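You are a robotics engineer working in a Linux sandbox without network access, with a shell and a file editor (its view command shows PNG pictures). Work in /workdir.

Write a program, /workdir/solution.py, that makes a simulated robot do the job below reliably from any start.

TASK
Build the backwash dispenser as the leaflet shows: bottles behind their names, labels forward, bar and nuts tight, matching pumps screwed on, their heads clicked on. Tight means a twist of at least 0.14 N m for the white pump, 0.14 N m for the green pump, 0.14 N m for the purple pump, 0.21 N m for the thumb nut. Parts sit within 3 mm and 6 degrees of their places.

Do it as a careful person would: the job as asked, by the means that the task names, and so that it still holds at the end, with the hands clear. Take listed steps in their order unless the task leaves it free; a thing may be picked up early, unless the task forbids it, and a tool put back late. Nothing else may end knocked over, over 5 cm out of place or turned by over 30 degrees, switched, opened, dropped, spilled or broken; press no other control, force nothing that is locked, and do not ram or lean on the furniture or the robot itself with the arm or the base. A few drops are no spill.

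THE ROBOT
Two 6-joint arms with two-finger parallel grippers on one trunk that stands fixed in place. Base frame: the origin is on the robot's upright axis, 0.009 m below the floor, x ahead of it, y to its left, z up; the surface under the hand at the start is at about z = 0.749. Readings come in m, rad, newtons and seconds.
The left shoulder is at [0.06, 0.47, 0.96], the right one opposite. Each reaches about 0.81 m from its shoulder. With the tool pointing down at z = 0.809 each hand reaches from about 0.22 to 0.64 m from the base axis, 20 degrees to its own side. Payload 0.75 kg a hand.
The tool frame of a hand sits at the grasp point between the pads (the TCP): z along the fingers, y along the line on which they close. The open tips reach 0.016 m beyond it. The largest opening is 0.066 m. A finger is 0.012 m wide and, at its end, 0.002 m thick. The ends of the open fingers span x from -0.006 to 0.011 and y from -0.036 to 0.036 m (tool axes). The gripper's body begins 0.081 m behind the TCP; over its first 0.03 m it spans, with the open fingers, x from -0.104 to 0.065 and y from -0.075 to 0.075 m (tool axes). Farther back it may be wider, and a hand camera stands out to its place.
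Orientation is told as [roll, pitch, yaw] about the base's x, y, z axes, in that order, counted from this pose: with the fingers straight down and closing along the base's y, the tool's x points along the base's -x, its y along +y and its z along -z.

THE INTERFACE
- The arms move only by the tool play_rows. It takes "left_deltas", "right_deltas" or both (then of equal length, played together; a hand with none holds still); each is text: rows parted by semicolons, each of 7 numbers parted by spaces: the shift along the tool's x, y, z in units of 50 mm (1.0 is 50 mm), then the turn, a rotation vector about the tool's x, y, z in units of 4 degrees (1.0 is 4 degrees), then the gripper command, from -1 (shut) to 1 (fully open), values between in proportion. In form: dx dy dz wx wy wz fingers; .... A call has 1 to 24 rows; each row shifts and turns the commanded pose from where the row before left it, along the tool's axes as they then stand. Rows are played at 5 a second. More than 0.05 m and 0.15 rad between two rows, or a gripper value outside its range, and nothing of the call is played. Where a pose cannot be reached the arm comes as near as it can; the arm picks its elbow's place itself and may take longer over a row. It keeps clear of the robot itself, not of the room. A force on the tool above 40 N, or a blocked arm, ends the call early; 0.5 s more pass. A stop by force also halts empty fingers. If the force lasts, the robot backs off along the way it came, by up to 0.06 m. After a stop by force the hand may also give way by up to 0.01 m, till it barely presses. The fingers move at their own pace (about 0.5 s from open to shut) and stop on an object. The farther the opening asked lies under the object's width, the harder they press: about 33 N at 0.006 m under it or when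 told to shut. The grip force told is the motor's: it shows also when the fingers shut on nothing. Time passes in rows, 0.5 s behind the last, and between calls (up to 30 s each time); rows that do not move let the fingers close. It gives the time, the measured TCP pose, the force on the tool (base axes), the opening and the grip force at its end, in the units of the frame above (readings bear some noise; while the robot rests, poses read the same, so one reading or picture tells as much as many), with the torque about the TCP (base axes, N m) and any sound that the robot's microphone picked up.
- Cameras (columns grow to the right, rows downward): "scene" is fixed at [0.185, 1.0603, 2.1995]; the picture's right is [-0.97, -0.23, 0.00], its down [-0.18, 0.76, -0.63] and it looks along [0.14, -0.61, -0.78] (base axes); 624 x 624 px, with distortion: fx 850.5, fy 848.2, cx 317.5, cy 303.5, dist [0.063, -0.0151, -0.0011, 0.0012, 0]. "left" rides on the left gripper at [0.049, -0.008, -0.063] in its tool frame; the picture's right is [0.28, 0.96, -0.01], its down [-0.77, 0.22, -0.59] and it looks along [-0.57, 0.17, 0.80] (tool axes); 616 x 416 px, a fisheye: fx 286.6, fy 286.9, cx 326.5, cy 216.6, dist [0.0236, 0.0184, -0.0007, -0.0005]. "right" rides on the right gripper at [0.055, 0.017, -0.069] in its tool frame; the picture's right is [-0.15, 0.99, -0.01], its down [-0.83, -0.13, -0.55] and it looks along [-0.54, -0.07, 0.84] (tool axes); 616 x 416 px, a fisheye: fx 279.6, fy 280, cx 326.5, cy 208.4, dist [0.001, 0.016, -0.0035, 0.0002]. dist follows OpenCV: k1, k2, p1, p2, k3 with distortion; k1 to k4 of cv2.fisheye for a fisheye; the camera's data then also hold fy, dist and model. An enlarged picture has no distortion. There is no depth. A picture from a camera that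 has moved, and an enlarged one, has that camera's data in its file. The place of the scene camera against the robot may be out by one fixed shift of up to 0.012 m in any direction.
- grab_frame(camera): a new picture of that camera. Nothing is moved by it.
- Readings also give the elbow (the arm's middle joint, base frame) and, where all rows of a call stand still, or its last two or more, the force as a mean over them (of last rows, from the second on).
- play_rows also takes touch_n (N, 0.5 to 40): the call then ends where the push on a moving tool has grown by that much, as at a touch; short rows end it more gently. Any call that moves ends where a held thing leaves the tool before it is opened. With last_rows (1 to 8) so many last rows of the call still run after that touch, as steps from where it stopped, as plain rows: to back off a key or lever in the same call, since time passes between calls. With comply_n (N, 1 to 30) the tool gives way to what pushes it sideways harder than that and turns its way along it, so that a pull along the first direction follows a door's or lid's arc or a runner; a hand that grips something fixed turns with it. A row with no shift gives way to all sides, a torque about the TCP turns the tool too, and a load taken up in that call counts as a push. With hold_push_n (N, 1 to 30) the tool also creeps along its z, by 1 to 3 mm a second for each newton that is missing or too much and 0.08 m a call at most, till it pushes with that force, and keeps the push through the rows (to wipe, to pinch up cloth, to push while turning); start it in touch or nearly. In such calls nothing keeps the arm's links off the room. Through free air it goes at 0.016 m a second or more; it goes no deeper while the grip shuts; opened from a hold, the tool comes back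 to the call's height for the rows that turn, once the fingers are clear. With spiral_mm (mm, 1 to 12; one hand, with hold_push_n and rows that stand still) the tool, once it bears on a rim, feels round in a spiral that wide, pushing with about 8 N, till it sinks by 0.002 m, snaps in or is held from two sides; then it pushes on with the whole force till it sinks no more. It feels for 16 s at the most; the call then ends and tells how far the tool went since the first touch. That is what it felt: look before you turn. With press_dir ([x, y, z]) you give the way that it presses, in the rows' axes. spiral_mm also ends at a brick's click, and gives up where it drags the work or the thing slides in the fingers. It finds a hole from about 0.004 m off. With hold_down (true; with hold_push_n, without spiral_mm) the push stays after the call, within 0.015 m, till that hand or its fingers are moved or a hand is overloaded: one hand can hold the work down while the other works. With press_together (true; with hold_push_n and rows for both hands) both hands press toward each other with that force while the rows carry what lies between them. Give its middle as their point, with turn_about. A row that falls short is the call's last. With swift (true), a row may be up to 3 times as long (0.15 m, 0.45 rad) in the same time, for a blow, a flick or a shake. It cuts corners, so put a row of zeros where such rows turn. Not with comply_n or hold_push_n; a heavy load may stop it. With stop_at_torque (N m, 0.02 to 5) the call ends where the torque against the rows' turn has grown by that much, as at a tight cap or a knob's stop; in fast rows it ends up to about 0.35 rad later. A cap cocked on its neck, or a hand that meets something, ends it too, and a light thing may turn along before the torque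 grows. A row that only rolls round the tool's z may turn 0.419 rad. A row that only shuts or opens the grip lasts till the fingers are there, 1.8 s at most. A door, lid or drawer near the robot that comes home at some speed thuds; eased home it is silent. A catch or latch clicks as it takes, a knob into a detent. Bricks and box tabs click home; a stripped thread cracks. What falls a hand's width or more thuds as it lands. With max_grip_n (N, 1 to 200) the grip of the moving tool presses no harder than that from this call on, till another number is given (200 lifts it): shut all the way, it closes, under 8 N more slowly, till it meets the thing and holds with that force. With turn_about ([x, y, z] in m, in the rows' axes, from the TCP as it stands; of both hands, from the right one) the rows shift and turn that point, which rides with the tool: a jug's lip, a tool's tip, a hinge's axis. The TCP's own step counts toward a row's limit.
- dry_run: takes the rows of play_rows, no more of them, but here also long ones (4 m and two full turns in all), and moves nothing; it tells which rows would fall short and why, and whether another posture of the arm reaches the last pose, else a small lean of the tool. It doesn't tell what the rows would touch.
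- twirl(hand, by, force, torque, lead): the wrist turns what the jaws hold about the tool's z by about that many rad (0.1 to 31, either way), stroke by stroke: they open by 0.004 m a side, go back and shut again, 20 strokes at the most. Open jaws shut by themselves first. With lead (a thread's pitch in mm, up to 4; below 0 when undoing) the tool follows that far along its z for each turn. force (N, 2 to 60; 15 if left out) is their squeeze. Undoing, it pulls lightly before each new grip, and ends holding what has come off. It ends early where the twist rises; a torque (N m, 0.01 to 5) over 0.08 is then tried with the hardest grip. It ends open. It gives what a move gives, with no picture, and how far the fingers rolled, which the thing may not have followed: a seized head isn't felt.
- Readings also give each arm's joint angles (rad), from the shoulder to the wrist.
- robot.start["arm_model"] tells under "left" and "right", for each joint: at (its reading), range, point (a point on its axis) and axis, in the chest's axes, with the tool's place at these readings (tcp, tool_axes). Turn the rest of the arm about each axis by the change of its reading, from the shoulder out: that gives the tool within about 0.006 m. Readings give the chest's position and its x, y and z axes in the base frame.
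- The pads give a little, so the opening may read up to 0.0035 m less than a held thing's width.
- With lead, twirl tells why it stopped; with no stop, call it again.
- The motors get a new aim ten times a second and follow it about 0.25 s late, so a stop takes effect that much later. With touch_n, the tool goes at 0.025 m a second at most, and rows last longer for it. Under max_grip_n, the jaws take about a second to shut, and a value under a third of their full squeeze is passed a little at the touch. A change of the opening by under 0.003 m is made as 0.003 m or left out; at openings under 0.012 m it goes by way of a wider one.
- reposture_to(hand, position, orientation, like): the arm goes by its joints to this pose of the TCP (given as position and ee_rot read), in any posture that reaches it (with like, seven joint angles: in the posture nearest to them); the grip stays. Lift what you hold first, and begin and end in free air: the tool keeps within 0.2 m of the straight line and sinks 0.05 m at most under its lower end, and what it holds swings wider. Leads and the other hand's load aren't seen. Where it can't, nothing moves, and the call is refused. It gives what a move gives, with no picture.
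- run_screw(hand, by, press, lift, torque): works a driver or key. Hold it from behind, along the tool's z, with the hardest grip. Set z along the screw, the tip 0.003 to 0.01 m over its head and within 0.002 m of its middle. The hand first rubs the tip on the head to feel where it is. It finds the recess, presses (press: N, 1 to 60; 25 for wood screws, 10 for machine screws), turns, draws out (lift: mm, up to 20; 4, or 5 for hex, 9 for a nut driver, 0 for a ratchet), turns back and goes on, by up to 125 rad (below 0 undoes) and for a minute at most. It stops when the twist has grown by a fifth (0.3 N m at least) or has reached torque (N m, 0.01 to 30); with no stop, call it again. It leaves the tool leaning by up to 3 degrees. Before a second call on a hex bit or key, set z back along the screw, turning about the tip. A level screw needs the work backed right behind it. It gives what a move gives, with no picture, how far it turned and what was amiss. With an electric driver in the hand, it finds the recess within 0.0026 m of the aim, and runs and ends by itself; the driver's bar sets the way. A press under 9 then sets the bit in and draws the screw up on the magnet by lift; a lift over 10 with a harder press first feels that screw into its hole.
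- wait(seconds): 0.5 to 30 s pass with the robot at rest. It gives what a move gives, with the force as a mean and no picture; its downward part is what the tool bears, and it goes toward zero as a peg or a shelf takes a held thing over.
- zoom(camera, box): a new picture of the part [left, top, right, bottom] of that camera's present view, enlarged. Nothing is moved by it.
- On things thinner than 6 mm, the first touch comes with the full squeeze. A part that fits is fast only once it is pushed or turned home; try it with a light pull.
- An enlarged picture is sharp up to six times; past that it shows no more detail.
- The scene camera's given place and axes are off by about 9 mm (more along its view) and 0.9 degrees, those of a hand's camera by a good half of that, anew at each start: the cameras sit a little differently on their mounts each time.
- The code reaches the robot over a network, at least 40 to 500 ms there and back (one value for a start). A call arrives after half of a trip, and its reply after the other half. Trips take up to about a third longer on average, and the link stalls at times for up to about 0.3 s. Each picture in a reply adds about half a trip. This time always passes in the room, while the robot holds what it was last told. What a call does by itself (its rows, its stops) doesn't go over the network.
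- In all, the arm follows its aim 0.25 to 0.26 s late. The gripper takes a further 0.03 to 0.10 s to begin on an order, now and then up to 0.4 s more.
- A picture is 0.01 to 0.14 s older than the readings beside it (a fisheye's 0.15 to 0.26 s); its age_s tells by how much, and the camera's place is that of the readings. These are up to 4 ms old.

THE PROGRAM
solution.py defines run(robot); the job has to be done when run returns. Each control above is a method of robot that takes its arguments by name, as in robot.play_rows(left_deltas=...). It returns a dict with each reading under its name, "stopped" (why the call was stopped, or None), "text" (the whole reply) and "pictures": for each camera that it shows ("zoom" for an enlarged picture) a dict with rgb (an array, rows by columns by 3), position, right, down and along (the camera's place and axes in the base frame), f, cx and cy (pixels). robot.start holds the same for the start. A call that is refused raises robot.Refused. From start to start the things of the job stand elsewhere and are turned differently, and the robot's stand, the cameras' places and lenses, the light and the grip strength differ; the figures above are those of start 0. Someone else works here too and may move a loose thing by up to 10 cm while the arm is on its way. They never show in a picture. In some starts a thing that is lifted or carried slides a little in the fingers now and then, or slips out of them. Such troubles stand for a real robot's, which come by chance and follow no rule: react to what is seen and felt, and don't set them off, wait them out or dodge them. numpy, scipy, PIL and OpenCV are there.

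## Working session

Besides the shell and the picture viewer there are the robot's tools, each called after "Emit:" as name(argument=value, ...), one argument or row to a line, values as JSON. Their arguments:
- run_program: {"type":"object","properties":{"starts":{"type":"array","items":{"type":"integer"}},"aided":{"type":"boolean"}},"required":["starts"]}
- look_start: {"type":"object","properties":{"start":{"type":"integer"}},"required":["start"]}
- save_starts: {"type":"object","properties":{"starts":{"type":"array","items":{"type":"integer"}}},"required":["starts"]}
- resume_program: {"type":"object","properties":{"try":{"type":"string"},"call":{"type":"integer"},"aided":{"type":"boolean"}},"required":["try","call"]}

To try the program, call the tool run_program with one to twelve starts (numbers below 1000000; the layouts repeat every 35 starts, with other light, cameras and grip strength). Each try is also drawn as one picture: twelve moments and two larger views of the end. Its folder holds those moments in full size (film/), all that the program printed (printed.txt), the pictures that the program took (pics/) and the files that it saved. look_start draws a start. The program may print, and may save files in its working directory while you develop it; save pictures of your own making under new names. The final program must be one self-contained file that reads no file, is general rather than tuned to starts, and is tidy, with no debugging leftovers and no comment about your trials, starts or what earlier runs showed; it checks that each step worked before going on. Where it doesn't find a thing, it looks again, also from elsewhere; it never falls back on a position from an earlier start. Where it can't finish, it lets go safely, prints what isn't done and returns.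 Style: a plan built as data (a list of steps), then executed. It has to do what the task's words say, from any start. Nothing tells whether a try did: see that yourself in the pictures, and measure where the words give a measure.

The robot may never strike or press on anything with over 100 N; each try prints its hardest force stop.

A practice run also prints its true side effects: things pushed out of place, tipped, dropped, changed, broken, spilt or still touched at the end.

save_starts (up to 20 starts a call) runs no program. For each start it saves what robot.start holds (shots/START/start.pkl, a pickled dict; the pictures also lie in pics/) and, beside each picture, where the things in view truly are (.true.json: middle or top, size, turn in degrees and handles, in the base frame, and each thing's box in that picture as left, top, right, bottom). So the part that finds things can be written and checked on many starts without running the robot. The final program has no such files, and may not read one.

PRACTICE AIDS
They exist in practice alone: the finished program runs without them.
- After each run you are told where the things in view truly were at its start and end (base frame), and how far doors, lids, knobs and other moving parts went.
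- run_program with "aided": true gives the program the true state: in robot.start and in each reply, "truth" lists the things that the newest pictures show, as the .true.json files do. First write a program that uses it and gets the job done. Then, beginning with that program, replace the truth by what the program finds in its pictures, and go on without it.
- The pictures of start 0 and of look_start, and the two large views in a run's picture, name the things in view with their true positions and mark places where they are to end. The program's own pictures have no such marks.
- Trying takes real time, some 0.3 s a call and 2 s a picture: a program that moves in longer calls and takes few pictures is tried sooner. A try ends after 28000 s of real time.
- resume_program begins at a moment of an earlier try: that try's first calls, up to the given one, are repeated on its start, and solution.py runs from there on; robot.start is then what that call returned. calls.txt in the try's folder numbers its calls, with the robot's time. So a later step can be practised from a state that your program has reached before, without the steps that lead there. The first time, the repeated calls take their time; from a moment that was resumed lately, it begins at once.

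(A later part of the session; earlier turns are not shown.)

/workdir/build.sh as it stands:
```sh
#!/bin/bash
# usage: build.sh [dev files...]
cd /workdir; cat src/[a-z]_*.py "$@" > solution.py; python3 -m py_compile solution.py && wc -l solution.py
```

```bash
cd /workdir && cat src/g_plan.py
```

```text
# ---------------------------------------------------------------- choosing grips, places and ways

# In millimetres: height of the pads' middle on the thing, how far the tips reach past it, width of the thing there,
# opening to come with. In radians: greatest lean of the tool, direction of the fingers' flat side on the thing and
# how far that may be off.
Grip = namedtuple("Grip", "height depth width opening lean facing sector")
GRIPS = {
    "bottle": Grip(108, 8, 22.3, 46, 0.7, 0, np.pi),
    "bar": Grip(3.5, 6.5, 41.2, 60, 0.6, 0, 0.01),
    "nut": Grip(8.5, 5.5, 25.2, 40, 0.8, 0, np.pi),
    "pump": Grip(9.5, 7, 30.3, 44, 1.1, 0, np.pi),
    "head": Grip(15, 9, 22.5, 40, 0.7, np.pi / 2, 0.7),
}
FALLEN_GRIPS = {
    "bottle": GRIPS["bottle"]._replace(height=58, depth=10, width=49.6, opening=72),
    "nut": GRIPS["nut"]._replace(depth=4),
    "pump": GRIPS["pump"],
    "head": GRIPS["head"]._replace(height=2.5, depth=3.5, width=19.5, opening=36),
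}
# Millimetres over its seat at which a thing is clear of everything, meets its host, has surely gone in,
# and comes to rest without screwing or pressing.
Descent = namedtuple("Descent", "clear mouth caught loose")
DESCENTS = {
    "bottle": Descent(130, 20, 10, 0),
    "bar": Descent(52, 27, 7, 0),
    "nut": Descent(42, 12, 9.8, 6.5),
    "pump": Descent(108, 13, 10.8, 7.5),
    "head": Descent(38, 9, 7.8, 5),
}
YAWS, LEANS = np.arange(48) * np.pi / 24, np.arange(12) / 10
ATTITUDES = np.array([[tool_pose([0, 0, 0], yaw, lean) for yaw in YAWS] for lean in LEANS])
BAR_ATTITUDES = np.array([[tool_pose(along * heading(yaw), yaw, lean) for yaw in YAWS]
                          for along in (0, -0.07, 0.07) for lean in LEANS[:7]])  # between or beyond the ends of its rest
TURNED = (np.arange(len(YAWS))[:, None] + np.arange(len(YAWS))) % len(YAWS)
PAD, TIP = 0.003, 0.016  # the middle of the finger tips, along the tool's x and z
HOVER = 0.03
Leg = namedtuple("Leg", "arm grip goal cost")  # grip: the tool's pose in the thing's frame


def hand_balls(opening):
    """Balls that wrap the hand: middles in the tool's frame, and radii."""
    balls = [(3 + x * (6 + 23 * back), side * (500 * opening + 2 + y * 22 * back), 16 - 66 * back, 1 + 6 * back)
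             for back in (0, 0.15, 0.35, 0.65, 1) for x, y in ((-1, 0.3), (0, 1), (1, 0.3)) for side in (-1, 1)]
    balls += [(x, y, -85, 20) for x in (-12, 12) for y in range(-60, 61, 30)]
    balls += [(55, y, -77, 17) for y in (-10, 10)] + [(x, 0, -117, 34) for x in (-95, -50, 25)]
    balls += [(0, 0, z, 48) for z in (-125, -165, -205)]
    return np.array(balls) / 1000


def clearance(poses, balls, things, table):
    """The least room between the balls, carried to each of the poses, and the things or the table."""
    middles = carried(poses, balls[:, :3])
    distances = middles[..., 2] - table
    for thing in things:
        distances = np.minimum(distances, thing.distance(middles))
    return np.min(distances - balls[:, 3], -1)


def grip_for(thing):
    return (FALLEN_GRIPS if thing.has_fallen else GRIPS)[thing.kind]


def opening_for(thing):
    return min(grip_for(thing).opening * thing.size / 1000, FULL_OPENING)


def grips_on(thing, attitudes=ATTITUDES):
    """The tool's pose in the thing's frame, for each attitude."""
    grip, attitudes = grip_for(thing), BAR_ATTITUDES if thing.kind == "bar" else attitudes
    return frame([0, 0, grip.height * thing.size / 1000]) @ attitudes @ frame([-PAD, 0, grip.depth / 1000 - TIP])


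def tool_costs(rig, thing, tools, rise, obstacles=None, extra=0.0):
    """For each arm, how ill each tool pose serves to take or put the thing. Without obstacles, only the reach counts."""
    raised = frame(UP * rise) @ tools
    costs = np.array([0.7 * arm.strain(tools) + 0.3 * arm.strain(raised) for arm in rig.arms])
    lean = angle_between(tools[..., :3, 2], -UP)
    costs += np.where(lean < LEANS[-1] + 0.03, lean ** 2, np.inf) + 20 * tools[..., 2, 1] ** 2 + extra
    usable = np.isfinite(costs).any(0)
    if obstacles is not None:
        way = np.array([frame(UP * height) for height in (0.005, min(rise, HOVER))])[:, None] @ tools[usable]
        balls = hand_balls(opening_for(thing))
        table = rig.bench.height + np.where(balls[:, 2] > -0.02, -0.008, 0.005)  # only the finger tips may graze it
        room = clearance(way, balls, obstacles, table).min(0)
        costs[:, usable] += np.where(room > 0, 4 * np.maximum(1 - room / 0.008, 0) ** 2, np.inf)
        for tried in rig.tried:  # where the same grip comes up again, it didn't work
            costs += 1.5 * np.exp(-np.sum(((tools - tried) * [2, 2, 2, 40]) ** 2, (-1, -2)))
    return costs


def grip_costs(rig, thing, pose, rise, obstacles=None):
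    """How ill each grip (arm, lean, yaw) suits the thing when it stands at pose."""
    grip, grips = GRIPS[thing.kind], grips_on(thing)
    off, lean = np.abs(wrap(YAWS - grip.facing, np.pi)) / grip.sector, angle_between(grips[..., :3, 2], -UP)
    extra = np.where((off <= 1) & (lean < grip.lean + 0.01), 0.2 * off ** 2 * (grip.sector < 1), np.inf)
    if thing.kind == "bar":
        extra += (grips[..., 0, 3] / 0.04) ** 2 + 2 * np.maximum(lean - 0.3, 0)
    return tool_costs(rig, thing, pose @ grips, rise, obstacles, extra)


def cheapest_legs(first, second):
    """For each turn of the thing on its way, the least cost of one grip that serves both ends."""
    return (first[:, :, None] + second[:, :, TURNED]).min((0, 1, 3))


def best_leg(rig, thing, first, second, goal, turn):
    costs = first + second[:, :, TURNED[turn]]
    hand, lean, yaw = np.unravel_index(costs.argmin(), costs.shape)
    return Leg(rig.arms[hand], grips_on(thing)[lean, yaw], goal @ frame(axes=rot_z(YAWS[turn])), costs.min())


def alike_turns(thing):
    """The turns with which the thing sits equally well in its seat."""
    return np.arange(0, len(YAWS), {"nut": 1, "pump": 1, "bar": len(YAWS) // 2}.get(thing.kind, len(YAWS)))


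def descent_of(thing):
    return Descent(*np.array(DESCENTS[thing.kind]) * thing.size / 1000)


def seat_rise(thing):
    return descent_of(thing).clear


def lift_of(thing):
    """How far the thing has to rise straight up from where it is."""
    if thing.is_over_seat:
        return max(seat_rise(thing) - gap(thing.seat, thing.pose)[2], HOVER)
    return 0.1 * thing.size if thing.kind == "pump" and not thing.has_fallen else HOVER


def pick_costs(rig, thing):
    return grip_costs(rig, thing, thing.pose, lift_of(thing), rig.bench.but(thing))


def direct_leg(rig, thing, seat):
    """The best single grip that takes the thing from where it is to its seat."""
    first, last = pick_costs(rig, thing), grip_costs(rig, thing, seat, seat_rise(thing), rig.bench.but(thing))
    turns = alike_turns(thing)
    return best_leg(rig, thing, first, last, seat, turns[cheapest_legs(first, last)[turns].argmin()])


class Floor:
    """A map of the table in which each cell tells, bit by bit, which things are near. The last bit is the table's edge."""

    CELL = 0.004
    CORNER = np.array([0.0, -0.8])

    def __init__(self, bench, margins, edge_margin):
        places = self.CORNER + self.CELL * np.stack(np.indices((240, 400)), -1)
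        self.bits = ((bench.in_from_edge(places) < edge_margin) | (places[..., 0] < 0.22)) << len(margins)
        for bit, (thing, margin) in enumerate(margins.items()):
            for height in (0.005, 0.016):
                self.bits |= (thing.distance(np.insert(places, 2, bench.height + height, -1)) < margin) << bit

    def under(self, points):
        """The bits that any point in each set of points has."""
        cells = np.clip((points[..., :2] - self.CORNER) / self.CELL + 0.5, 0, np.array(self.bits.shape) - 1).astype(int)
        return np.bitwise_or.reduce(self.bits[cells[..., 0], cells[..., 1]], -1)


def footprint(thing):
    """Points some 2 cm apart that cover the thing as seen from above, in its own frame."""
    points = thing.shape.edges(10 * UP) * [thing.size, thing.size, 0]
    points = points[np.argsort(-norm(points))]
    return points[np.unique(np.round(points / 0.022), axis=0, return_index=True)[1]]


def staging_leg(rig, thing, seat, keep_clear=()):
    """The best way to a free place on the table from which one grip takes the thing to its seat."""
    bench = rig.bench
    others = bench.but(thing)
    small = thing.kind in ("nut", "head")
    margins = {other: 0.06 if small and other.kind in ("base", "bottle", "stand", "leaflet") else 0.025 for other in others}
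    margins.update({ghost: 0.03 for ghost in keep_clear})
    margins.update({ghost: 0.07 for ghost in keep_clear[-1:] if small})
    floor = Floor(bench, margins, 0.015)
    first, last = pick_costs(rig, thing), grip_costs(rig, thing, seat, seat_rise(thing), None if keep_clear else others)
    last = last[:, :, TURNED[alike_turns(thing)]].min(2)
    outlines = np.array([footprint(thing) @ rot_z(yaw).T for yaw in YAWS])

    def rated(place, obstacles=None):
        free = floor.under(place + outlines) == 0
        if not free.any():
            return np.inf, None
        middle = tool_costs(rig, thing, frame(place) @ grips_on(thing), HOVER, obstacles)
        costs = np.where(free, cheapest_legs(first, middle) + np.minimum(cheapest_legs(last, middle), 20), np.inf)
        way = norm(place - thing.place) + norm(place - seat[:3, 3])
        return costs.min() + way, best_leg(rig, thing, first, middle, frame(place), costs.argmin())

    places = sorted(bench.places(0.025), key=lambda place: rated(place)[0])
    for first_place in range(0, 60, 6):
        cost, leg = min((rated(place, others) for place in places[first_place:first_place + 6]), key=lambda entry: entry[0])
        if np.isfinite(cost):
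            return leg._replace(cost=cost)
    return Leg(None, None, None, np.inf)


def roomy_places(rig, thing):
    """Places on the table that are far from all else, and handy for the arm that is nearest to the thing."""
    bench = rig.bench
    places = bench.places(0.04)
    room = np.min([bench.in_from_edge(places)] + [other.distance(places + UP * 0.01) for other in bench.but(thing)], 0)
    stretch = np.maximum(rig.nearest_arm(thing.place).distance(places) - 0.5, 0)
    return places[np.argsort(0.5 * stretch + 0.05 * norm(places - thing.place) - room)[:9]]


def tipping_legs(rig, thing, turn, tilts):
    """Ways to tip a fallen thing about the line on which the fingers close, to each tilt that it can rest with.

    The tilts rise from 0. Each way's cost includes that of the further ways that it takes to get the thing upright.
    """
    others, places = rig.bench.but(thing), roomy_places(rig, thing)
    body = np.insert(thing.shape.edges(np.ones(3))[::5] * thing.size, 3, 0.01, 1)
    grips = grips_on(thing, np.array([tool_pose([0, 0, 0], side - turn, lean)
                                      for side in (0, np.pi) for lean in np.arange(-np.pi, np.pi, 0.05)]))
    first, onward = tool_costs(rig, thing, thing.pose @ grips, HOVER, others), None
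    for tilt in tilts:
        stance, rise = resting(thing.kind, thing.size, turn, tilt), HOVER
        goals = np.array([frame(place, rot_z(yaw)) @ stance for place in places for yaw in YAWS[::3]])
        goals = goals[(clearance(goals, body, others, 0) > 0) & (rig.bench.in_from_edge((goals @ grips[0])[:, :3, 3]) > 0.03)]
        if thing.kind == "pump" and tilt == 0:  # it can stand only in its seat
            goals, rise = np.array([thing.seat @ frame(axes=rot_z(yaw)) for yaw in YAWS]), seat_rise(thing)
        if not len(goals):
            return
        costs = tool_costs(rig, thing, goals[:, None] @ grips, rise, others)
        costs += (5 + (costs + onward).min((0, 2)) if tilt else norm(goals[:, :3, 3] - thing.seat[:3, 3]))[:, None]
        onward, costs = costs.min(1, keepdims=True), costs + first[:, None]
        hand, goal, grip = np.unravel_index(costs.argmin(), costs.shape)
        yield Leg(rig.arms[hand], grips[grip], goals[goal], costs.min())


def righting_leg(rig, thing):
    """The first of the ways that get a fallen thing upright."""
    kind = KINDS[thing.kind]
    tilts = sorted({0} | {tilt for _, tilt in kind.falls if tilt < tilt_of(thing.pose) + 0.7})
    if tilts[-1] < 2:
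        turn = -bearing(-thing.pose[2])
        turns = [turn - wrap(turn, kind.period) * (thing.kind == "bottle")]
    else:
        turns = [turn for turn, tilt in kind.falls if tilt < 2] if kind.period else YAWS[:24:6]
    legs = [leg for turn in turns for leg in tipping_legs(rig, thing, turn, tilts) if np.isfinite(leg.cost)]
    if not legs:
        raise Setback(f"no grip gets at the fallen {thing}", thing)
    return min(legs, key=lambda leg: leg.cost)


STATIONS = np.array([-POST, -PITCH, 0, PITCH, POST]) / (2 * POST) + 0.5  # from one post to the other
MOVING_PRICE = {"nut": 0.8, "head": 0.8, "bottle": 1.2, "bar": 3.0}
Pull = namedtuple("Pull", "end start goal")  # which post, from where to where


def base_faults(rig, posts, limit):
    """For each pair of post places, by how much it misses what the arms need, and what it costs them."""
    stations = posts[:, None, 0] + STATIONS[:, None] * (posts[:, None, 1] - posts[:, None, 0])
    reach = {arm: arm.distance(stations) for arm in rig.arms}
    upright = np.minimum(*reach.values())
    along = 0.075 * unit(posts[:, 1] - posts[:, 0])
    pump_arm, bottle_arm, bar_arm = (rig.nearest_arm(rig.bench.all(kind)[0].place) for kind in ("pump", "bottle", "bar"))
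    bar_wrist = np.minimum(bar_arm.distance(stations[:, 2] + along), bar_arm.distance(stations[:, 2] - along))
    missing = np.maximum(upright - limit, 0).sum(1) + np.maximum(reach[pump_arm][:, 1:4] - 0.655, 0).sum(1)
    cost = 12 * np.maximum(upright - 0.52, 0).sum(1) + np.clip((bar_wrist - 0.54) / 0.1, 0, 1) * 20 \
        + np.clip((reach[pump_arm] - 0.62) / 0.07, 0, 1).sum(1) * 1.5 \
        + np.clip((reach[bottle_arm][:, 1:4] - 0.63) / 0.05, 0, 1).sum(1) * 1.5
    return missing, cost


def towed(posts, ends, shifts):
    """Both posts along pulls on one of them. The other post trails like a trailer's axle."""
    which = np.arange(len(posts))
    head, tail = posts[which, ends] @ [1, 1j], posts[which, 1 - ends] @ [1, 1j]
    shift = (shifts @ [1, 1j])[:, None] * np.linspace(0.125, 1, 8)
    length = np.abs(head - tail)[:, None]
    slant = 2 * np.arctan(np.tan(np.angle((head - tail)[:, None] / shift) / 2) * np.exp(-np.abs(shift) / length))
    head = head[:, None] + shift
    pair = np.stack([head, head - length * np.exp(1j * (np.angle(shift) + slant))], -1)
    pair = np.where(ends[:, None, None] == 0, pair, pair[..., ::-1])
    return np.stack([pair.real, pair.imag], -1)


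def can_tow(arm, starts, shifts):
    """Roughly, whether the arm can hold a post all along each pull with a finger behind it."""
    ends = np.stack([starts, starts + shifts])
    out, way = unit(ends.mean(0) - arm.shoulder[:2]), unit(shifts)
    along = np.sum(out * way, -1)[:, None]
    out = unit(unit(out - along * way) + np.clip(along, -0.5, 0) * way)
    return (arm.distance(ends).max(0) < 0.555) | (arm.distance(ends - 0.12 * out).max(0) < 0.56)


def base_between(base, posts):
    return Thing("base", frame([*posts.mean(0), base.pose[2, 3]], rot_z(bearing(posts[1] - posts[0]))), base.size)


def plan_pulls(rig, chance):
    """Pulls that bring the base where each nut and pump can be turned from straight above.

    Gives the pulls, the things that are in their way, and the base along that way.
    """
    bench, base = rig.bench, rig.bench.base
    posts = base.outer([[-POST / 1000, 0, 0], [POST / 1000, 0, 0]])[None, :, :2]
    rim = footprint(base)
    here = np.vstack([apply(base.pose, rim + UP * height) for height in (0.005, 0.016)])
    others = [thing for thing in bench.but(base) if thing.kind not in ("pump", "stud")]
    margins = {thing: min(0.02, thing.distance(here).min() - 0.004) for thing in others}
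    on_the_way = Floor(bench, margins, min(0.003, bench.in_from_edge(here).min() - 0.004))
    at_the_end = Floor(bench, {t: 0.055 if t.kind in ("nut", "head") else m for t, m in margins.items()}, 0.0)
    prices = np.array([MOVING_PRICE.get(thing.kind, 1000) for thing in others] + [1000])

    def touched(floor, pairs):
        along = unit(pairs[..., 1, :] - pairs[..., 0, :])
        axes = np.stack([along, along[..., ::-1] * [-1, 1]], -2)
        middles = pairs.mean(-2).reshape(len(pairs), -1, 2)
        return np.bitwise_or.reduce([floor.under(middles + (point @ axes).reshape(middles.shape)) for point in rim[:, :2]])

    def price(bits):
        return (bits[:, None] >> np.arange(len(prices)) & 1) @ prices

    spent, bits, stories, best = np.zeros(1), np.zeros(1, int), [()], (500, None, None)
    for count in range(6):
        missing, cost = base_faults(rig, posts, 0.547 if count else 0.556)
        in_the_way = bits | touched(at_the_end, posts)
        total = spent + cost + price(in_the_way) + 1000 * (missing > 0)
        if total.min() < best[0]:
            best = total.min(), stories[total.argmin()], in_the_way[total.argmin()]
        promise = spent + 0.5 * cost + price(bits) + 12 * missing
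        order = [k for k in np.argsort(promise) if spent[k] + price(bits[k:k + 1])[0] + 1 < best[0]]
        if not order:
            break
        distinct = np.sort(np.unique(np.round(posts[order] / 0.035), axis=0, return_index=True)[1])[:150]
        parents = chance.choice(np.array(order)[distinct], 24000)
        ends = chance.integers(2, size=len(parents))
        shifts = unit(chance.normal(size=(len(parents), 2))) * (0.012 + 0.29 * chance.random((len(parents), 1)) ** 1.5)
        starts = posts[parents, ends]
        held = np.any([can_tow(arm, starts, shifts) for arm in rig.arms], axis=0)
        steady = np.sum(shifts * unit(posts[parents, 1 - ends] - starts), -1) < 0.09
        parents, ends, shifts, starts = (values[held & steady] for values in (parents, ends, shifts, starts))
        ways = towed(posts[parents], ends, shifts)
        posts, spent, bits = ways[:, -1], spent[parents] + 1 + 3 * norm(shifts), bits[parents] | touched(on_the_way, ways)
        stories = [stories[parent] + ((Pull(end, start, start + shift), way),)
                   for parent, end, start, shift, way in zip(parents, ends, starts, shifts, ways)]
    _, story, in_the_way = best
    if story is None:
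        raise Failed("there is no way to draw the base within reach")
    ghosts = [base] + [base_between(base, pair) for _, way in story for pair in way]
    return [pull for pull, _ in story], [thing for bit, thing in enumerate(others) if in_the_way >> bit & 1], ghosts
```

```bash
cd /workdir && cat src/i_moves.py
```

```text
# ---------------------------------------------------------------- taking and putting

def upright(pose):
    return frame(pose[:3, 3], rot_z(yaw_of(pose)))


def reach_down(arm, goal, mouth=0.012, play=0.0012):
    """From above, bring the open fingers down round a thing. Gives how far short of goal they stay."""
    tips = np.array([PAD, 0, TIP])
    arm.step(backed_off(goal, 0.022))
    return arm.lower(tips, apply(goal, tips), mouth, play, way_out(goal))


def let_go(arm):
    """Open the fingers as wide as they were before, and rise clear."""
    if arm.held:
        arm.held.pose, arm.held = arm.pose @ arm.hold, None
    arm.set_opening(arm.last_opening)
    arm.glide(shifted(arm.pose, UP * (HOVER + 0.005)))


def grasp(arm, thing):
    if abs(arm.set_opening(0) - grip_for(thing).width * thing.size / 1000) > 0.004:
        let_go(arm)
        raise Setback(f"the fingers missed the {thing}", thing)


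def off_table(bench, thing, grip):
    """The tool's pose for a grip on the thing, raised as far as it takes to keep the finger tips off the table."""
    tool, table = thing.pose @ grip, thing.bottom if thing.bottom < bench.height + 0.005 else bench.height
    return shifted(tool, UP * max(table - apply(tool, FINGER[:2])[:, 2].min(), 0))


def pick(rig, thing, leg):
    arm = leg.arm
    rig.tried.append(thing.pose @ leg.grip)
    arm.set_opening(opening_for(thing))
    rig.approach(arm, backed_off(thing.pose @ leg.grip, HOVER))
    if not rig.spot(arm, thing, leeway(0.003, 0.001, 0.03)):
        raise Setback(f"the {thing} is not where it was", thing)
    if reach_down(arm, off_table(rig.bench, thing, leg.grip)) > 0.004:
        let_go(arm)
        raise Setback(f"the fingers don't get round the {thing}", thing)
    grasp(arm, thing)
    if not thing.is_over_seat:
        thing.taken_from = thing.pose
    arm.held, arm.hold, thing.mounted = thing, inverse(arm.pose) @ thing.pose, False
    arm.hold[1, 3] -= apply(arm.hold, leg.grip[2, 3] * UP)[1]  # the fingers centre it
    rig.views = []
    arm.glide(shifted(arm.pose, UP * lift_of(thing)))
    rig.check_hold(arm)


def set_down(rig, arm, goal):
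    """Put the held thing down at goal."""
    thing = arm.held
    thing.pose = arm.pose @ arm.hold
    if thing.is_over_seat:
        arm.glide(shifted(arm.pose, UP * lift_of(thing)))
    thing.pose = goal
    rig.travel(arm, arm.drawn_in(shifted(goal @ inverse(arm.hold), UP * (lift_of(thing) + 0.005))))
    rig.see_hold(arm)
    thing.pose, key = goal, arm.hold[:3, 3]
    tool = off_table(rig.bench, thing, inverse(arm.hold))
    arm.glide(shifted(tool, UP * 0.022))
    if arm.lower(key, apply(tool, key) - 0.001 * UP, 0.0, 0.003) > 0.009 and goal is not thing.taken_from:
        arm.glide(shifted(arm.pose, UP * HOVER))
        raise Setback(f"something is in the way of the {thing}", rig.bench.base)
    let_go(arm)
    thing.pose = nudged(goal, gap(goal, thing.pose) * [1, 1, 0, 0, 0, 1])
    if not rig.spot(arm, thing, leeway(0.003, 0.001, 0.04)):
        raise Setback(f"the {thing} didn't stay where it was put", thing)


def hover_over_seat(rig, arm, turn):
    """Bring the held thing over its seat, measuring the host from two places and the thing in the fingers."""
    thing, host, bench = arm.held, arm.held.host, rig.bench

    def over(height):
        return shifted(thing.seat @ turn @ inverse(arm.hold), UP * height)

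    rig.travel(arm, rig.lookout(arm, over(seat_rise(thing) + 0.015), host))
    first = arm.camera.look_at(host, 0.009)
    if not bench.refit(host, [first], leeway(0.002, 0.001, 0.005)):
        raise Setback(f"the {host} is not where it was", bench.base)
    rig.check_hold(arm)
    arm.glide(over(seat_rise(thing)))
    arm.glide(over(descent_of(thing).mouth + 0.028))
    second = arm.camera.look_at(host, 0.007)
    bench.refit(host, [first, second], leeway(0.001, 0.0015, 0.005, 0.004 * (host.kind == "bottle")))
    bench.refit(host, [second], leeway(0.0005, 0.0003, 0.002))
    rig.check_hold(arm)


def seat_offset(thing):
    """The twist from the thing's seat to the thing, turns that make no difference left out."""
    period = 2 * np.pi / len(alike_turns(thing))
    yaw = yaw_of(thing.pose) - yaw_of(thing.seat)
    return gap(thing.seat @ frame(axes=rot_z(yaw - wrap(yaw, period) * (period > 1))), thing.pose)


TRIES = [(0, 0), (0, 0), (-1.3, 0), (1.3, 0), (0, 1.3), (0, -1.3), (-2.5, 0), (2.5, 0)]  # mm, tool's x and y


def insert(rig, arm, turn):
    """Lower the held thing into its seat. Where it is held up at the mouth, measure anew and try again."""
    thing, host, (_, mouth, caught, loose) = arm.held, arm.held.host, descent_of(arm.held)
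    aim = loose - 0.001
    hover_over_seat(rig, arm, turn)
    for count, offset in enumerate(TRIES):
        seat = shifted(thing.seat @ turn, upright(arm.pose)[:3, :2] @ offset / 1000)
        key, tool = arm.hold[:3, 3], seat @ inverse(arm.hold)
        arm.step(shifted(tool, UP * (mouth + 0.017)))
        if thing.kind == "bar":  # half a degree would take its ends off the studs
            arm.lower(key, seat[:3, 3] + UP * (mouth + 0.005), 0.0, 0.001)
            roll(arm, -gap(arm.pose, tool)[5])
        height = aim + arm.lower(key, seat[:3, 3] + UP * aim, mouth - aim, 0.0005)
        for _ in range(3):
            if caught < height < mouth + (0.003 if thing.kind == "bar" and count else -0.005):
                height -= arm.feel_down(key)
        if height < caught:
            return let_go(arm)
        arm.glide(shifted(arm.pose, UP * 0.028))
        if abs(height - mouth) < 0.003:  # the touch tells the mouth's height better than the pictures did
            rig.bench.move(host, shifted(host.pose, UP * (height - mouth)))
        rig.spot(arm, host, leeway(0.0012, 0.0001, 0.003))
        rig.check_hold(arm)
    raise Setback(f"the {thing} won't go in", rig.bench.base)


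def is_seated(rig, arm, thing, height):
    """Look whether the thing sits squarely in its seat, at most that high over it."""
    if thing.kind not in ("nut", "pump"):  # these hide what they sit on
        rig.spot(arm, thing.host, leeway(0.001, 0.0005, 0.003))
    if not rig.spot(arm, thing, leeway(0.0012, 0.003, 0.03, 0.02)):
        return False
    off = seat_offset(thing)
    return norm(off[:2]) < 0.006 and off[2] < height and norm(off[3:5]) < (0.2 if thing.kind == "head" else 0.06)


def check_caught(rig, arm, thing):
    if not is_seated(rig, arm, thing, descent_of(thing).loose + 0.005):
        raise Setback(f"the {thing} doesn't sit right", thing)
    thing.mounted = True


def carry(rig, thing, leg):
    """Take the thing to the leg's goal, which is its seat or a place on the table."""
    turn = inverse(thing.seat) @ leg.goal
    pick(rig, thing, leg)
    if norm(turn[:3, 3]) < 0.001:
        insert(rig, leg.arm, turn)
        check_caught(rig, leg.arm, thing)
    else:
        set_down(rig, leg.arm, leg.goal)


def stand_up(rig, thing):
    for _ in range(5):
        carry(rig, thing, righting_leg(rig, thing))
        if not thing.has_fallen:
            return
    raise Failed(f"the {thing} won't stand up")


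def carry_in(rig, thing):
    """Take the thing to its seat, by way of a place on the table where one grip doesn't serve."""
    for _ in range(4):
        if thing.mounted:
            return
        leg = direct_leg(rig, thing, thing.seat)
        if leg.cost > 2 and thing.kind != "pump":
            detour = staging_leg(rig, thing, thing.seat)
            leg = detour if detour.cost + 1.5 < leg.cost else leg
        if np.isfinite(leg.cost):
            carry(rig, thing, leg)
    raise Failed(f"no grip takes the {thing} to its seat")


# ---------------------------------------------------------------- screwing, pressing, towing

STROKE = 4.75  # rad
WRIST_FRICTION = 0.06  # N m


def plumb_grip(arm, point, roll):
    """The tool upright with its tips round point, the wrist rolled that far from its middle."""
    return tool_pose(point + UP * TIP, arm.outward(point) - roll)


def roll(arm, angle, pace=0.3, **options):
    count = int(abs(angle) / pace) + 1
    return arm.play([frame(axes=rot_z(angle / count))] * count, **options)


def twist_up(arm, torque):
    """Turn on in small steps until the wrist feels the torque or the fingers slip. Gives the most that it felt."""
    felt, most = [0.0], 0.0
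    while most < torque and felt[-1] > most - 0.1 and len(felt) < 13 and roll(arm, 0.03):
        felt.append(arm.reply[arm.hand + "_wrist_torque"][2] - WRIST_FRICTION)
        most = max(most, np.mean(felt[-2:]))
    return most


def is_home(rig, arm, thing, slack):
    """Look from two sides, by rolling the upright hand, whether the thing is right down in its seat."""
    views = [arm.camera.look_at(thing, 0.02)]
    roll(arm, 1.6 * np.sign(SIDE[arm.hand] * arm.q[5]), 0.41)
    views.append(arm.camera.look_at(thing, 0.02))
    if thing.kind != "pump":
        rig.bench.refit(thing.host, views, leeway(0.0015, 0.0005, 0.003))
    thing.pose = shifted(thing.pose, -0.7 * seat_offset(thing)[:3])
    return rig.bench.refit(thing, views, leeway(0.002, 0.0025, 0.03, 0.02)) and seat_offset(thing)[2] < slack


def screw_down(rig, thing, torque):
    """Turn the thing clockwise, stroke by stroke, until it is down and takes the torque."""
    arm, opening = rig.nearest_arm(thing.place), opening_for(thing)
    arm.set_opening(opening)
    rig.approach(arm, plumb_grip(arm, thing.place + UP * HOVER, -2.75))
    check_caught(rig, arm, thing)
    tips, low = np.array([0, 0, TIP]), np.append(thing.place[:2], thing.seat[2, 3] + 0.0035)
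    arm.step(plumb_grip(arm, low + UP * 0.025, -2.75))
    arm.lower(tips, low + UP * 0.002, 0.012, 0.001)
    for _ in range(16):
        grasp(arm, thing)
        thing.engaged = True
        tight = not roll(arm, STROKE, 0.2, stop_at_torque=0.12) and twist_up(arm, torque + 0.05) >= torque
        if tight:
            break
        arm.set_opening(opening)
        roll(arm, -wrap(yaw_of(plumb_grip(arm, low, -2.75)) - yaw_of(arm.pose) - 3) - 3, 0.41)
        for _ in range(4):
            off = low - apply(arm.pose, tips)
            if norm(off * [1, 1, 0.35]) > 0.0008:
                arm.nudge(tips, 0.8 * off)
    let_go(arm)
    rig.spot_base(arm)
    if not (tight and is_home(rig, arm, thing, 0.003)):
        raise Setback(f"the {thing} isn't screwed down", thing)


def across_spout(arm, head, height):
    """The tool upright with its tips that high over the head's foot, a finger on either side of the spout."""
    return plumb_grip(arm, head.place + UP * height, wrap(arm.outward(head.place) - yaw_of(head.pose) - np.pi / 2, np.pi))


def press_home(rig, head):
    """Press on the head with the finger tips until it has snapped down."""
    arm, tips = rig.nearest_arm(head.place), np.array([PAD, 0, TIP])
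    rig.approach(arm, across_spout(arm, head, HOVER + 0.01))
    check_caught(rig, arm, head)
    top = head.at(0, 0, 21)[:3, 3]
    arm.set_opening(0.013)
    arm.lower(tips, top, 0.0, 0.0008)
    for _ in range(25):
        if not arm.nudge(tips, np.append(0.6 * (top - apply(arm.pose, tips))[:2], -0.004)) or arm.force[2] > 30:
            break
    arm.glide(across_spout(arm, head, 0.055))
    arm.glide(across_spout(arm, head, 0.04))
    arm.set_opening(opening_for(head))
    if not is_home(rig, arm, head, 0.0018):
        raise Setback(f"the {head} isn't clicked on")
    head.engaged = True


def aim_spout(rig, head):
    """Turn the head on its stem until its spout points forward."""
    arm = rig.nearest_arm(head.place)
    for _ in range(4):
        if abs(seat_offset(head)[5]) < 0.04:
            return
        rig.approach(arm, across_spout(arm, head, HOVER + 0.01))
        check_caught(rig, arm, head)
        if abs(seat_offset(head)[5]) < 0.06:
            return
        reach_down(arm, across_spout(arm, head, 0.009), play=0.0005)
        grasp(arm, head)
        goal = yaw_of(arm.pose) - seat_offset(head)[5]
        for _ in range(8):
            if abs(left := wrap(yaw_of(arm.pose) - goal)) > 0.01:
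                roll(arm, left)
        let_go(arm)
        head.pose = frame(head.place, head.seat[:3, :3])
        check_caught(rig, arm, head)
    raise Setback(f"the {head} won't point forward")


def tow(rig, pull):
    """Draw the base along by one of its posts."""
    bench, base = rig.bench, rig.bench.base
    posts = base.outer([[-POST / 1000, 0, 0.09], [POST / 1000, 0, 0.09]])
    shift = np.append(pull.goal - pull.start, 0)
    grips = ATTITUDES @ frame([-PAD, 0, 0.012])
    way = np.array([frame(posts[pull.end] + offset) for offset in
                    (0.07 * UP, *np.linspace(0, shift, 5), shift + 0.07 * UP)])[:, None, None] @ grips
    room = clearance(way, hand_balls(0.04), bench.but(base, *bench.riders(base)), bench.height).min(0)
    outward = np.array([heading(yaw) for yaw in YAWS]) @ unit(shift)
    costs = np.array([arm.strain(way[1:-1]).max(0) for arm in rig.arms]) + LEANS[:, None] ** 2 \
        + 100 * np.maximum(0.02 - room, 0) + 20 * np.maximum(outward - 0.1, 0) + 12 * outward ** 2 + 20 * np.maximum(LEANS - 0.7, 0)[:, None]
    if not np.isfinite(costs.min()):
        raise Setback("no grip serves to draw the base")
    hand, lean, yaw = np.unravel_index(costs.argmin(), costs.shape)
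    arm, post = rig.arms[hand], base.inner(posts[pull.end])
    arm.set_opening(0.04)
    rig.travel(arm, arm.drawn_in(way[0, lean, yaw]))
    if not rig.spot(arm, base, leeway(0.003, 0.001, 0.01)):
        raise Setback("the base is not where it was", base)
    grip = frame(base.outer(post)) @ grips[lean, yaw]
    arm.glide(shifted(grip, UP * 0.03))
    reach_down(arm, grip)
    if arm.set_opening(0) < 0.008:
        raise Setback("the fingers missed the post", base)
    start = arm.pose
    for _ in range(int(norm(shift) / 0.008) + 10):
        left = gap(arm.pose, shifted(start, shift))
        if arm.width < 0.004 or norm(left[:2]) < 0.003:
            break
        stride = np.clip((37 - norm(arm.force)) / 1600, 0, min(0.02, norm(left[:2])))
        lift = np.clip((arm.force[2] + 8) / 2000, -0.003, 0.008 + left[2])  # the base jams if it is pressed down
        arm.slide(np.append(stride * unit(left[:2]), lift), pace=0.006)
    moved = gap(start, arm.pose)[None, :2]
    bench.move(base, base_between(base, towed(posts[None, :, :2], np.array([pull.end]), moved)[0, -1]).pose)
    arm.set_opening(0.04)
    arm.glide(arm.drawn_in(shifted(arm.pose, UP * 0.085)))
    if not rig.spot_base(arm):
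        raise Setback("the base didn't follow the pull", base)
```

```bash
cd /workdir && grep -n "def overlap" src/*.py && ./build.sh dev/log.py dev/slip.py && ls runs | tail -3; mkdir -p cache/rc
```

```text
src/f_bench.py:295:    def overlap(self, thing):
2793 solution.py
048_start94
048_start95
048_start96
```

Emit:
run_program(
  starts=[27,28,29,30,31,32,33,34,21,23,10,5],
  aided=true,
)

```text
start 27: the program ran to its end; ended at 1794 s after 1078 calls; force stops 0; side effects: bw bar on the floor; bw bar was dropped, not set down; picture: runs/049_start27/film.png
truly, at the start (base frame, m): dispenser base middle [0.519, 0.025, 0.796], turned 166.0 degrees; white shampoo bottle middle [0.656, 0.496, 0.794], turned -108.0 degrees; green conditioner bottle middle [0.601, 0.375, 0.794], turned -45.0 degrees; purple toner bottle middle [0.642, 0.275, 0.794], turned 84.0 degrees; locking bar middle [0.511, 0.319, 0.748], turned -82.0 degrees; white pump middle [0.591, -0.297, 0.811], turned 54.0 degrees; white pump head middle [0.498, -0.291, 0.743], turned -11.0 degrees; green pump middle [0.566, -0.357, 0.811], turned 110.0 degrees; green pump head middle [0.314, -0.34, 0.743], turned -149.0 degrees; purple pump middle [0.616, -0.236, 0.811], turned 29.0 degrees; purple pump head middle [0.464, -0.225, 0.743], turned 34.0 degrees; thumb nut middle [0.42, -0.134, 0.739], turned -106.0 degrees; thumb nut middle [0.335, -0.172, 0.739], turned -106.0 degrees; pump stand middle [0.591, -0.297, 0.785], turned -112.0 degrees; bar rest middle [0.508, 0.321, 0.738], turned -100.0 degrees
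truly, at the end (base frame, m): dispenser base middle [0.335, -0.046, 0.796], turned -95.0 degrees; white shampoo bottle middle [0.347, 0.032, 0.809], turned -95.0 degrees; green conditioner bottle middle [0.335, -0.046, 0.807], turned -95.0 degrees; purple toner bottle middle [0.328, -0.124, 0.807], turned -95.0 degrees; locking bar middle [0.28, -0.009, -0.005], turned -80.0 degrees; white pump middle [0.591, -0.297, 0.811], turned 54.0 degrees; white pump head middle [0.498, -0.291, 0.743], turned -11.0 degrees; green pump middle [0.566, -0.357, 0.811], turned 110.0 degrees; green pump head middle [0.314, -0.34, 0.743], turned -149.0 degrees; purple pump middle [0.616, -0.236, 0.811], turned 29.0 degrees; purple pump head middle [0.464, -0.225, 0.743], turned 34.0 degrees; thumb nut middle [0.52, -0.197, 0.739], turned -154.0 degrees; thumb nut middle [0.42, -0.273, 0.739], turned -79.0 degrees
While trying to bring the base within reach: the nut slipped out of the fingers.
While trying to bring the base within reach: the nut slipped out of the fingers.
While trying to stand the purple bottle behind its name: the purple bottle slipped out of the fingers.
While trying to lay the locking bar on: the bar slipped out of the fingers.
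Stopped: the bar is nowhere to be seen. Not done: lay the locking bar on; screw thumb nut 1 tight; screw thumb nut 2 tight; screw the white pump tight; screw the green pump tight; screw the purple pump tight; click the white head on; click the green head on; click the purple head on

start 28: the program ran to its end; ended at 4464 s after 2084 calls; force stops 0; side effects: bw pump white on the floor; bw nut1 on the floor; picture: runs/049_start28/film.png
truly, at the start (base frame, m): dispenser base middle [0.468, -0.074, 0.806], turned -3.0 degrees; white shampoo bottle middle [0.52, 0.372, 0.805], turned -75.0 degrees; green conditioner bottle middle [0.572, 0.254, 0.805], turned 68.0 degrees; purple toner bottle middle [0.612, 0.122, 0.805], turned -116.0 degrees; locking bar middle [0.403, 0.145, 0.764], turned 77.0 degrees; white pump middle [0.587, -0.328, 0.821], turned 23.0 degrees; white pump head middle [0.444, -0.193, 0.76], turned -76.0 degrees; green pump middle [0.578, -0.386, 0.821], turned 158.0 degrees; green pump head middle [0.433, -0.408, 0.76], turned -94.0 degrees; purple pump middle [0.596, -0.271, 0.821], turned 60.0 degrees; purple pump head middle [0.319, -0.38, 0.76], turned -101.0 degrees; thumb nut middle [0.494, -0.246, 0.756], turned -70.0 degrees; thumb nut middle [0.293, -0.258, 0.756], turned -95.0 degrees; bar rest middle [0.4, 0.147, 0.755], turned -105.0 degrees; leaflet middle [0.775, 0.043, 0.881], turned -96.0 degrees
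truly, at the end (base frame, m): dispenser base middle [0.361, -0.02, 0.806], turned -52.0 degrees; white shampoo bottle middle [0.318, 0.035, 0.816], turned -52.0 degrees; green conditioner bottle middle [0.362, -0.019, 0.816], turned -52.0 degrees; purple toner bottle middle [0.404, -0.074, 0.816], turned -52.0 degrees; locking bar middle [0.362, -0.02, 0.849], turned 128.0 degrees; white pump middle [0.18, -0.175, 0.045], turned 172.0 degrees; white pump head middle [0.44, -0.239, 0.76], turned -8.0 degrees; green pump middle [0.362, -0.019, 0.841], turned -156.0 degrees; green pump head middle [0.354, -0.025, 0.905], turned -52.0 degrees; purple pump middle [0.345, -0.299, 0.765], turned -110.0 degrees; purple pump head middle [0.319, -0.38, 0.76], turned -101.0 degrees; thumb nut middle [0.44, -0.122, 0.864], turned -55.0 degrees; thumb nut middle [0.859, -0.435, 0.016], turned 40.0 degrees
While trying to stand the white bottle behind its name: the white bottle slipped out of the fingers.
While trying to screw thumb nut 2 tight: the nut slipped out of the fingers.
solution.py:103: RuntimeWarning: invalid value encountered in scalar remainder
  return (angle + period / 2) % period - period / 2
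While trying to screw thumb nut 2 tight: no grip gets at the fallen nut.
GIVEUP nut
While trying to screw the white pump tight: the white pump slipped out of the fingers.
GIVEUP white pump
While trying to screw the purple pump tight: the purple pump slipped out of the fingers.
While trying to screw the purple pump tight: no grip gets at the fallen purple pump.
While trying to screw the purple pump tight: no grip gets at the fallen purple pump.
While trying to screw the purple pump tight: no grip gets at the fallen purple pump.
While trying to screw the purple pump tight: no grip gets at the fallen purple pump.
While trying to screw the purple pump tight: no grip gets at the fallen purple pump.
While trying to screw the purple pump tight: no grip gets at the fallen purple pump.
While trying to screw the purple pump tight: no grip gets at the fallen purple pump.
GIVEUP purple pump
While trying to click the green head on: the green head slipped out of the fingers.
While trying to click the green head on: the green head is not where it was.

start 29: the program ran to its end; ended at 1757 s after 949 calls; force stops 0; side effects: none; picture: runs/049_start29/film.png
truly, at the start (base frame, m): dispenser base middle [0.551, -0.061, 0.8], turned 96.0 degrees; white shampoo bottle middle [0.542, 0.258, 0.798], turned -90.0 degrees; green conditioner bottle middle [0.54, 0.388, 0.798], turned 83.0 degrees; purple toner bottle middle [0.449, 0.231, 0.798], turned -137.0 degrees; locking bar middle [0.358, 0.262, 0.751], turned 86.0 degrees; white pump middle [0.603, -0.397, 0.816], turned 44.0 degrees; white pump head middle [0.407, -0.293, 0.747], turned -58.0 degrees; green pump middle [0.581, -0.459, 0.816], turned 161.0 degrees; green pump head middle [0.359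, -0.39, 0.747], turned -61.0 degrees; purple pump middle [0.624, -0.334, 0.816], turned -61.0 degrees; purple pump head middle [0.431, -0.426, 0.747], turned -71.0 degrees; thumb nut middle [0.302, -0.115, 0.743], turned -120.0 degrees; thumb nut middle [0.361, -0.241, 0.743], turned -82.0 degrees; bar rest middle [0.353, 0.262, 0.742], turned -107.0 degrees; pump stand middle [0.603, -0.397, 0.789], turned -109.0 degrees
truly, at the end (base frame, m): dispenser base middle [0.381, -0.029, 0.8], turned 118.0 degrees; white shampoo bottle middle [0.418, -0.099, 0.811], turned 117.0 degrees; green conditioner bottle middle [0.382, -0.029, 0.811], turned 118.0 degrees; purple toner bottle middle [0.344, 0.041, 0.811], turned 118.0 degrees; locking bar middle [0.337, 0.321, 0.746], turned 43.0 degrees; white pump middle [0.603, -0.397, 0.816], turned 44.0 degrees; white pump head middle [0.407, -0.293, 0.747], turned -58.0 degrees; green pump middle [0.581, -0.459, 0.816], turned 161.0 degrees; green pump head middle [0.359, -0.39, 0.747], turned -61.0 degrees; purple pump middle [0.624, -0.334, 0.816], turned -61.0 degrees; purple pump head middle [0.431, -0.426, 0.747], turned -71.0 degrees; thumb nut middle [0.298, -0.15, 0.743], turned -120.0 degrees; thumb nut middle [0.361, -0.241, 0.743], turned -82.0 degrees
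While trying to bring the base within reach: the bar slipped out of the fingers.
While trying to bring the base within reach: the nut slipped out of the fingers.
While trying to stand the white bottle behind its name: the white bottle slipped out of the fingers.
Stopped: no grip takes the bar to its seat. Not done: lay the locking bar on; screw thumb nut 1 tight; screw thumb nut 2 tight; screw the white pump tight; screw the green pump tight; screw the purple pump tight; click the white head on; click the green head on; click the purple head on

start 30: the program ran to its end; ended at 3847 s after 2097 calls; force stops 0; side effects: none; picture: runs/049_start30/film.png
truly, at the start (base frame, m): dispenser base middle [0.575, 0.02, 0.808], turned -86.0 degrees; white shampoo bottle middle [0.515, 0.406, 0.807], turned -56.0 degrees; green conditioner bottle middle [0.657, 0.265, 0.807], turned -159.0 degrees; purple toner bottle middle [0.531, 0.279, 0.807], turned -71.0 degrees; locking bar middle [0.419, 0.25, 0.761], turned -91.0 degrees; white pump middle [0.559, -0.213, 0.824], turned -3.0 degrees; white pump head middle [0.412, -0.126, 0.756], turned 20.0 degrees; green pump middle [0.554, -0.343, 0.824], turned 100.0 degrees; green pump head middle [0.355, -0.265, 0.756], turned -135.0 degrees; purple pump middle [0.557, -0.278, 0.824], turned 67.0 degrees; purple pump head middle [0.433, -0.081, 0.756], turned -84.0 degrees; thumb nut middle [0.364, -0.368, 0.753], turned -105.0 degrees; thumb nut middle [0.406, -0.218, 0.753], turned -60.0 degrees; bar rest middle [0.417, 0.255, 0.752], turned -91.0 degrees; pump stand middle [0.557, -0.278, 0.798], turned -93.0 degrees
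truly, at the end (base frame, m): dispenser base middle [0.334, -0.005, 0.808], turned -85.0 degrees; white shampoo bottle middle [0.328, 0.073, 0.819], turned -85.0 degrees; green conditioner bottle middle [0.335, -0.005, 0.819], turned -85.0 degrees; purple toner bottle middle [0.341, -0.082, 0.819], turned -85.0 degrees; locking bar middle [0.334, -0.005, 0.856], turned 95.0 degrees; white pump middle [0.618, -0.019, 0.762], turned 92.0 degrees; white pump head middle [0.42, -0.456, 0.756], turned -149.0 degrees; green pump middle [0.335, -0.005, 0.849], turned 143.0 degrees; green pump head middle [0.324, -0.005, 0.92], turned -86.0 degrees; purple pump middle [0.341, -0.082, 0.849], turned 89.0 degrees; purple pump head middle [0.33, -0.083, 0.918], turned -85.0 degrees; thumb nut middle [0.346, -0.149, 0.873], turned -68.0 degrees; thumb nut middle [0.322, 0.139, 0.873], turned 57.0 degrees
While trying to bring the base within reach: the bar slipped out of the fingers.
While trying to bring the base within reach: the white head slipped out of the fingers.
While trying to bring the base within reach: the purple head slipped out of the fingers.
While trying to lay the locking bar on: the bar is not where it was.
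While trying to lay the locking bar on: the bar won't go in.
While trying to screw the white pump tight: the white pump slipped out of the fingers.
solution.py:103: RuntimeWarning: invalid value encountered in scalar remainder
  return (angle + period / 2) % period - period / 2
While trying to screw the white pump tight: no grip gets at the fallen white pump.
While trying to screw the white pump tight: no grip gets at the fallen white pump.
While trying to screw the white pump tight: no grip gets at the fallen white pump.
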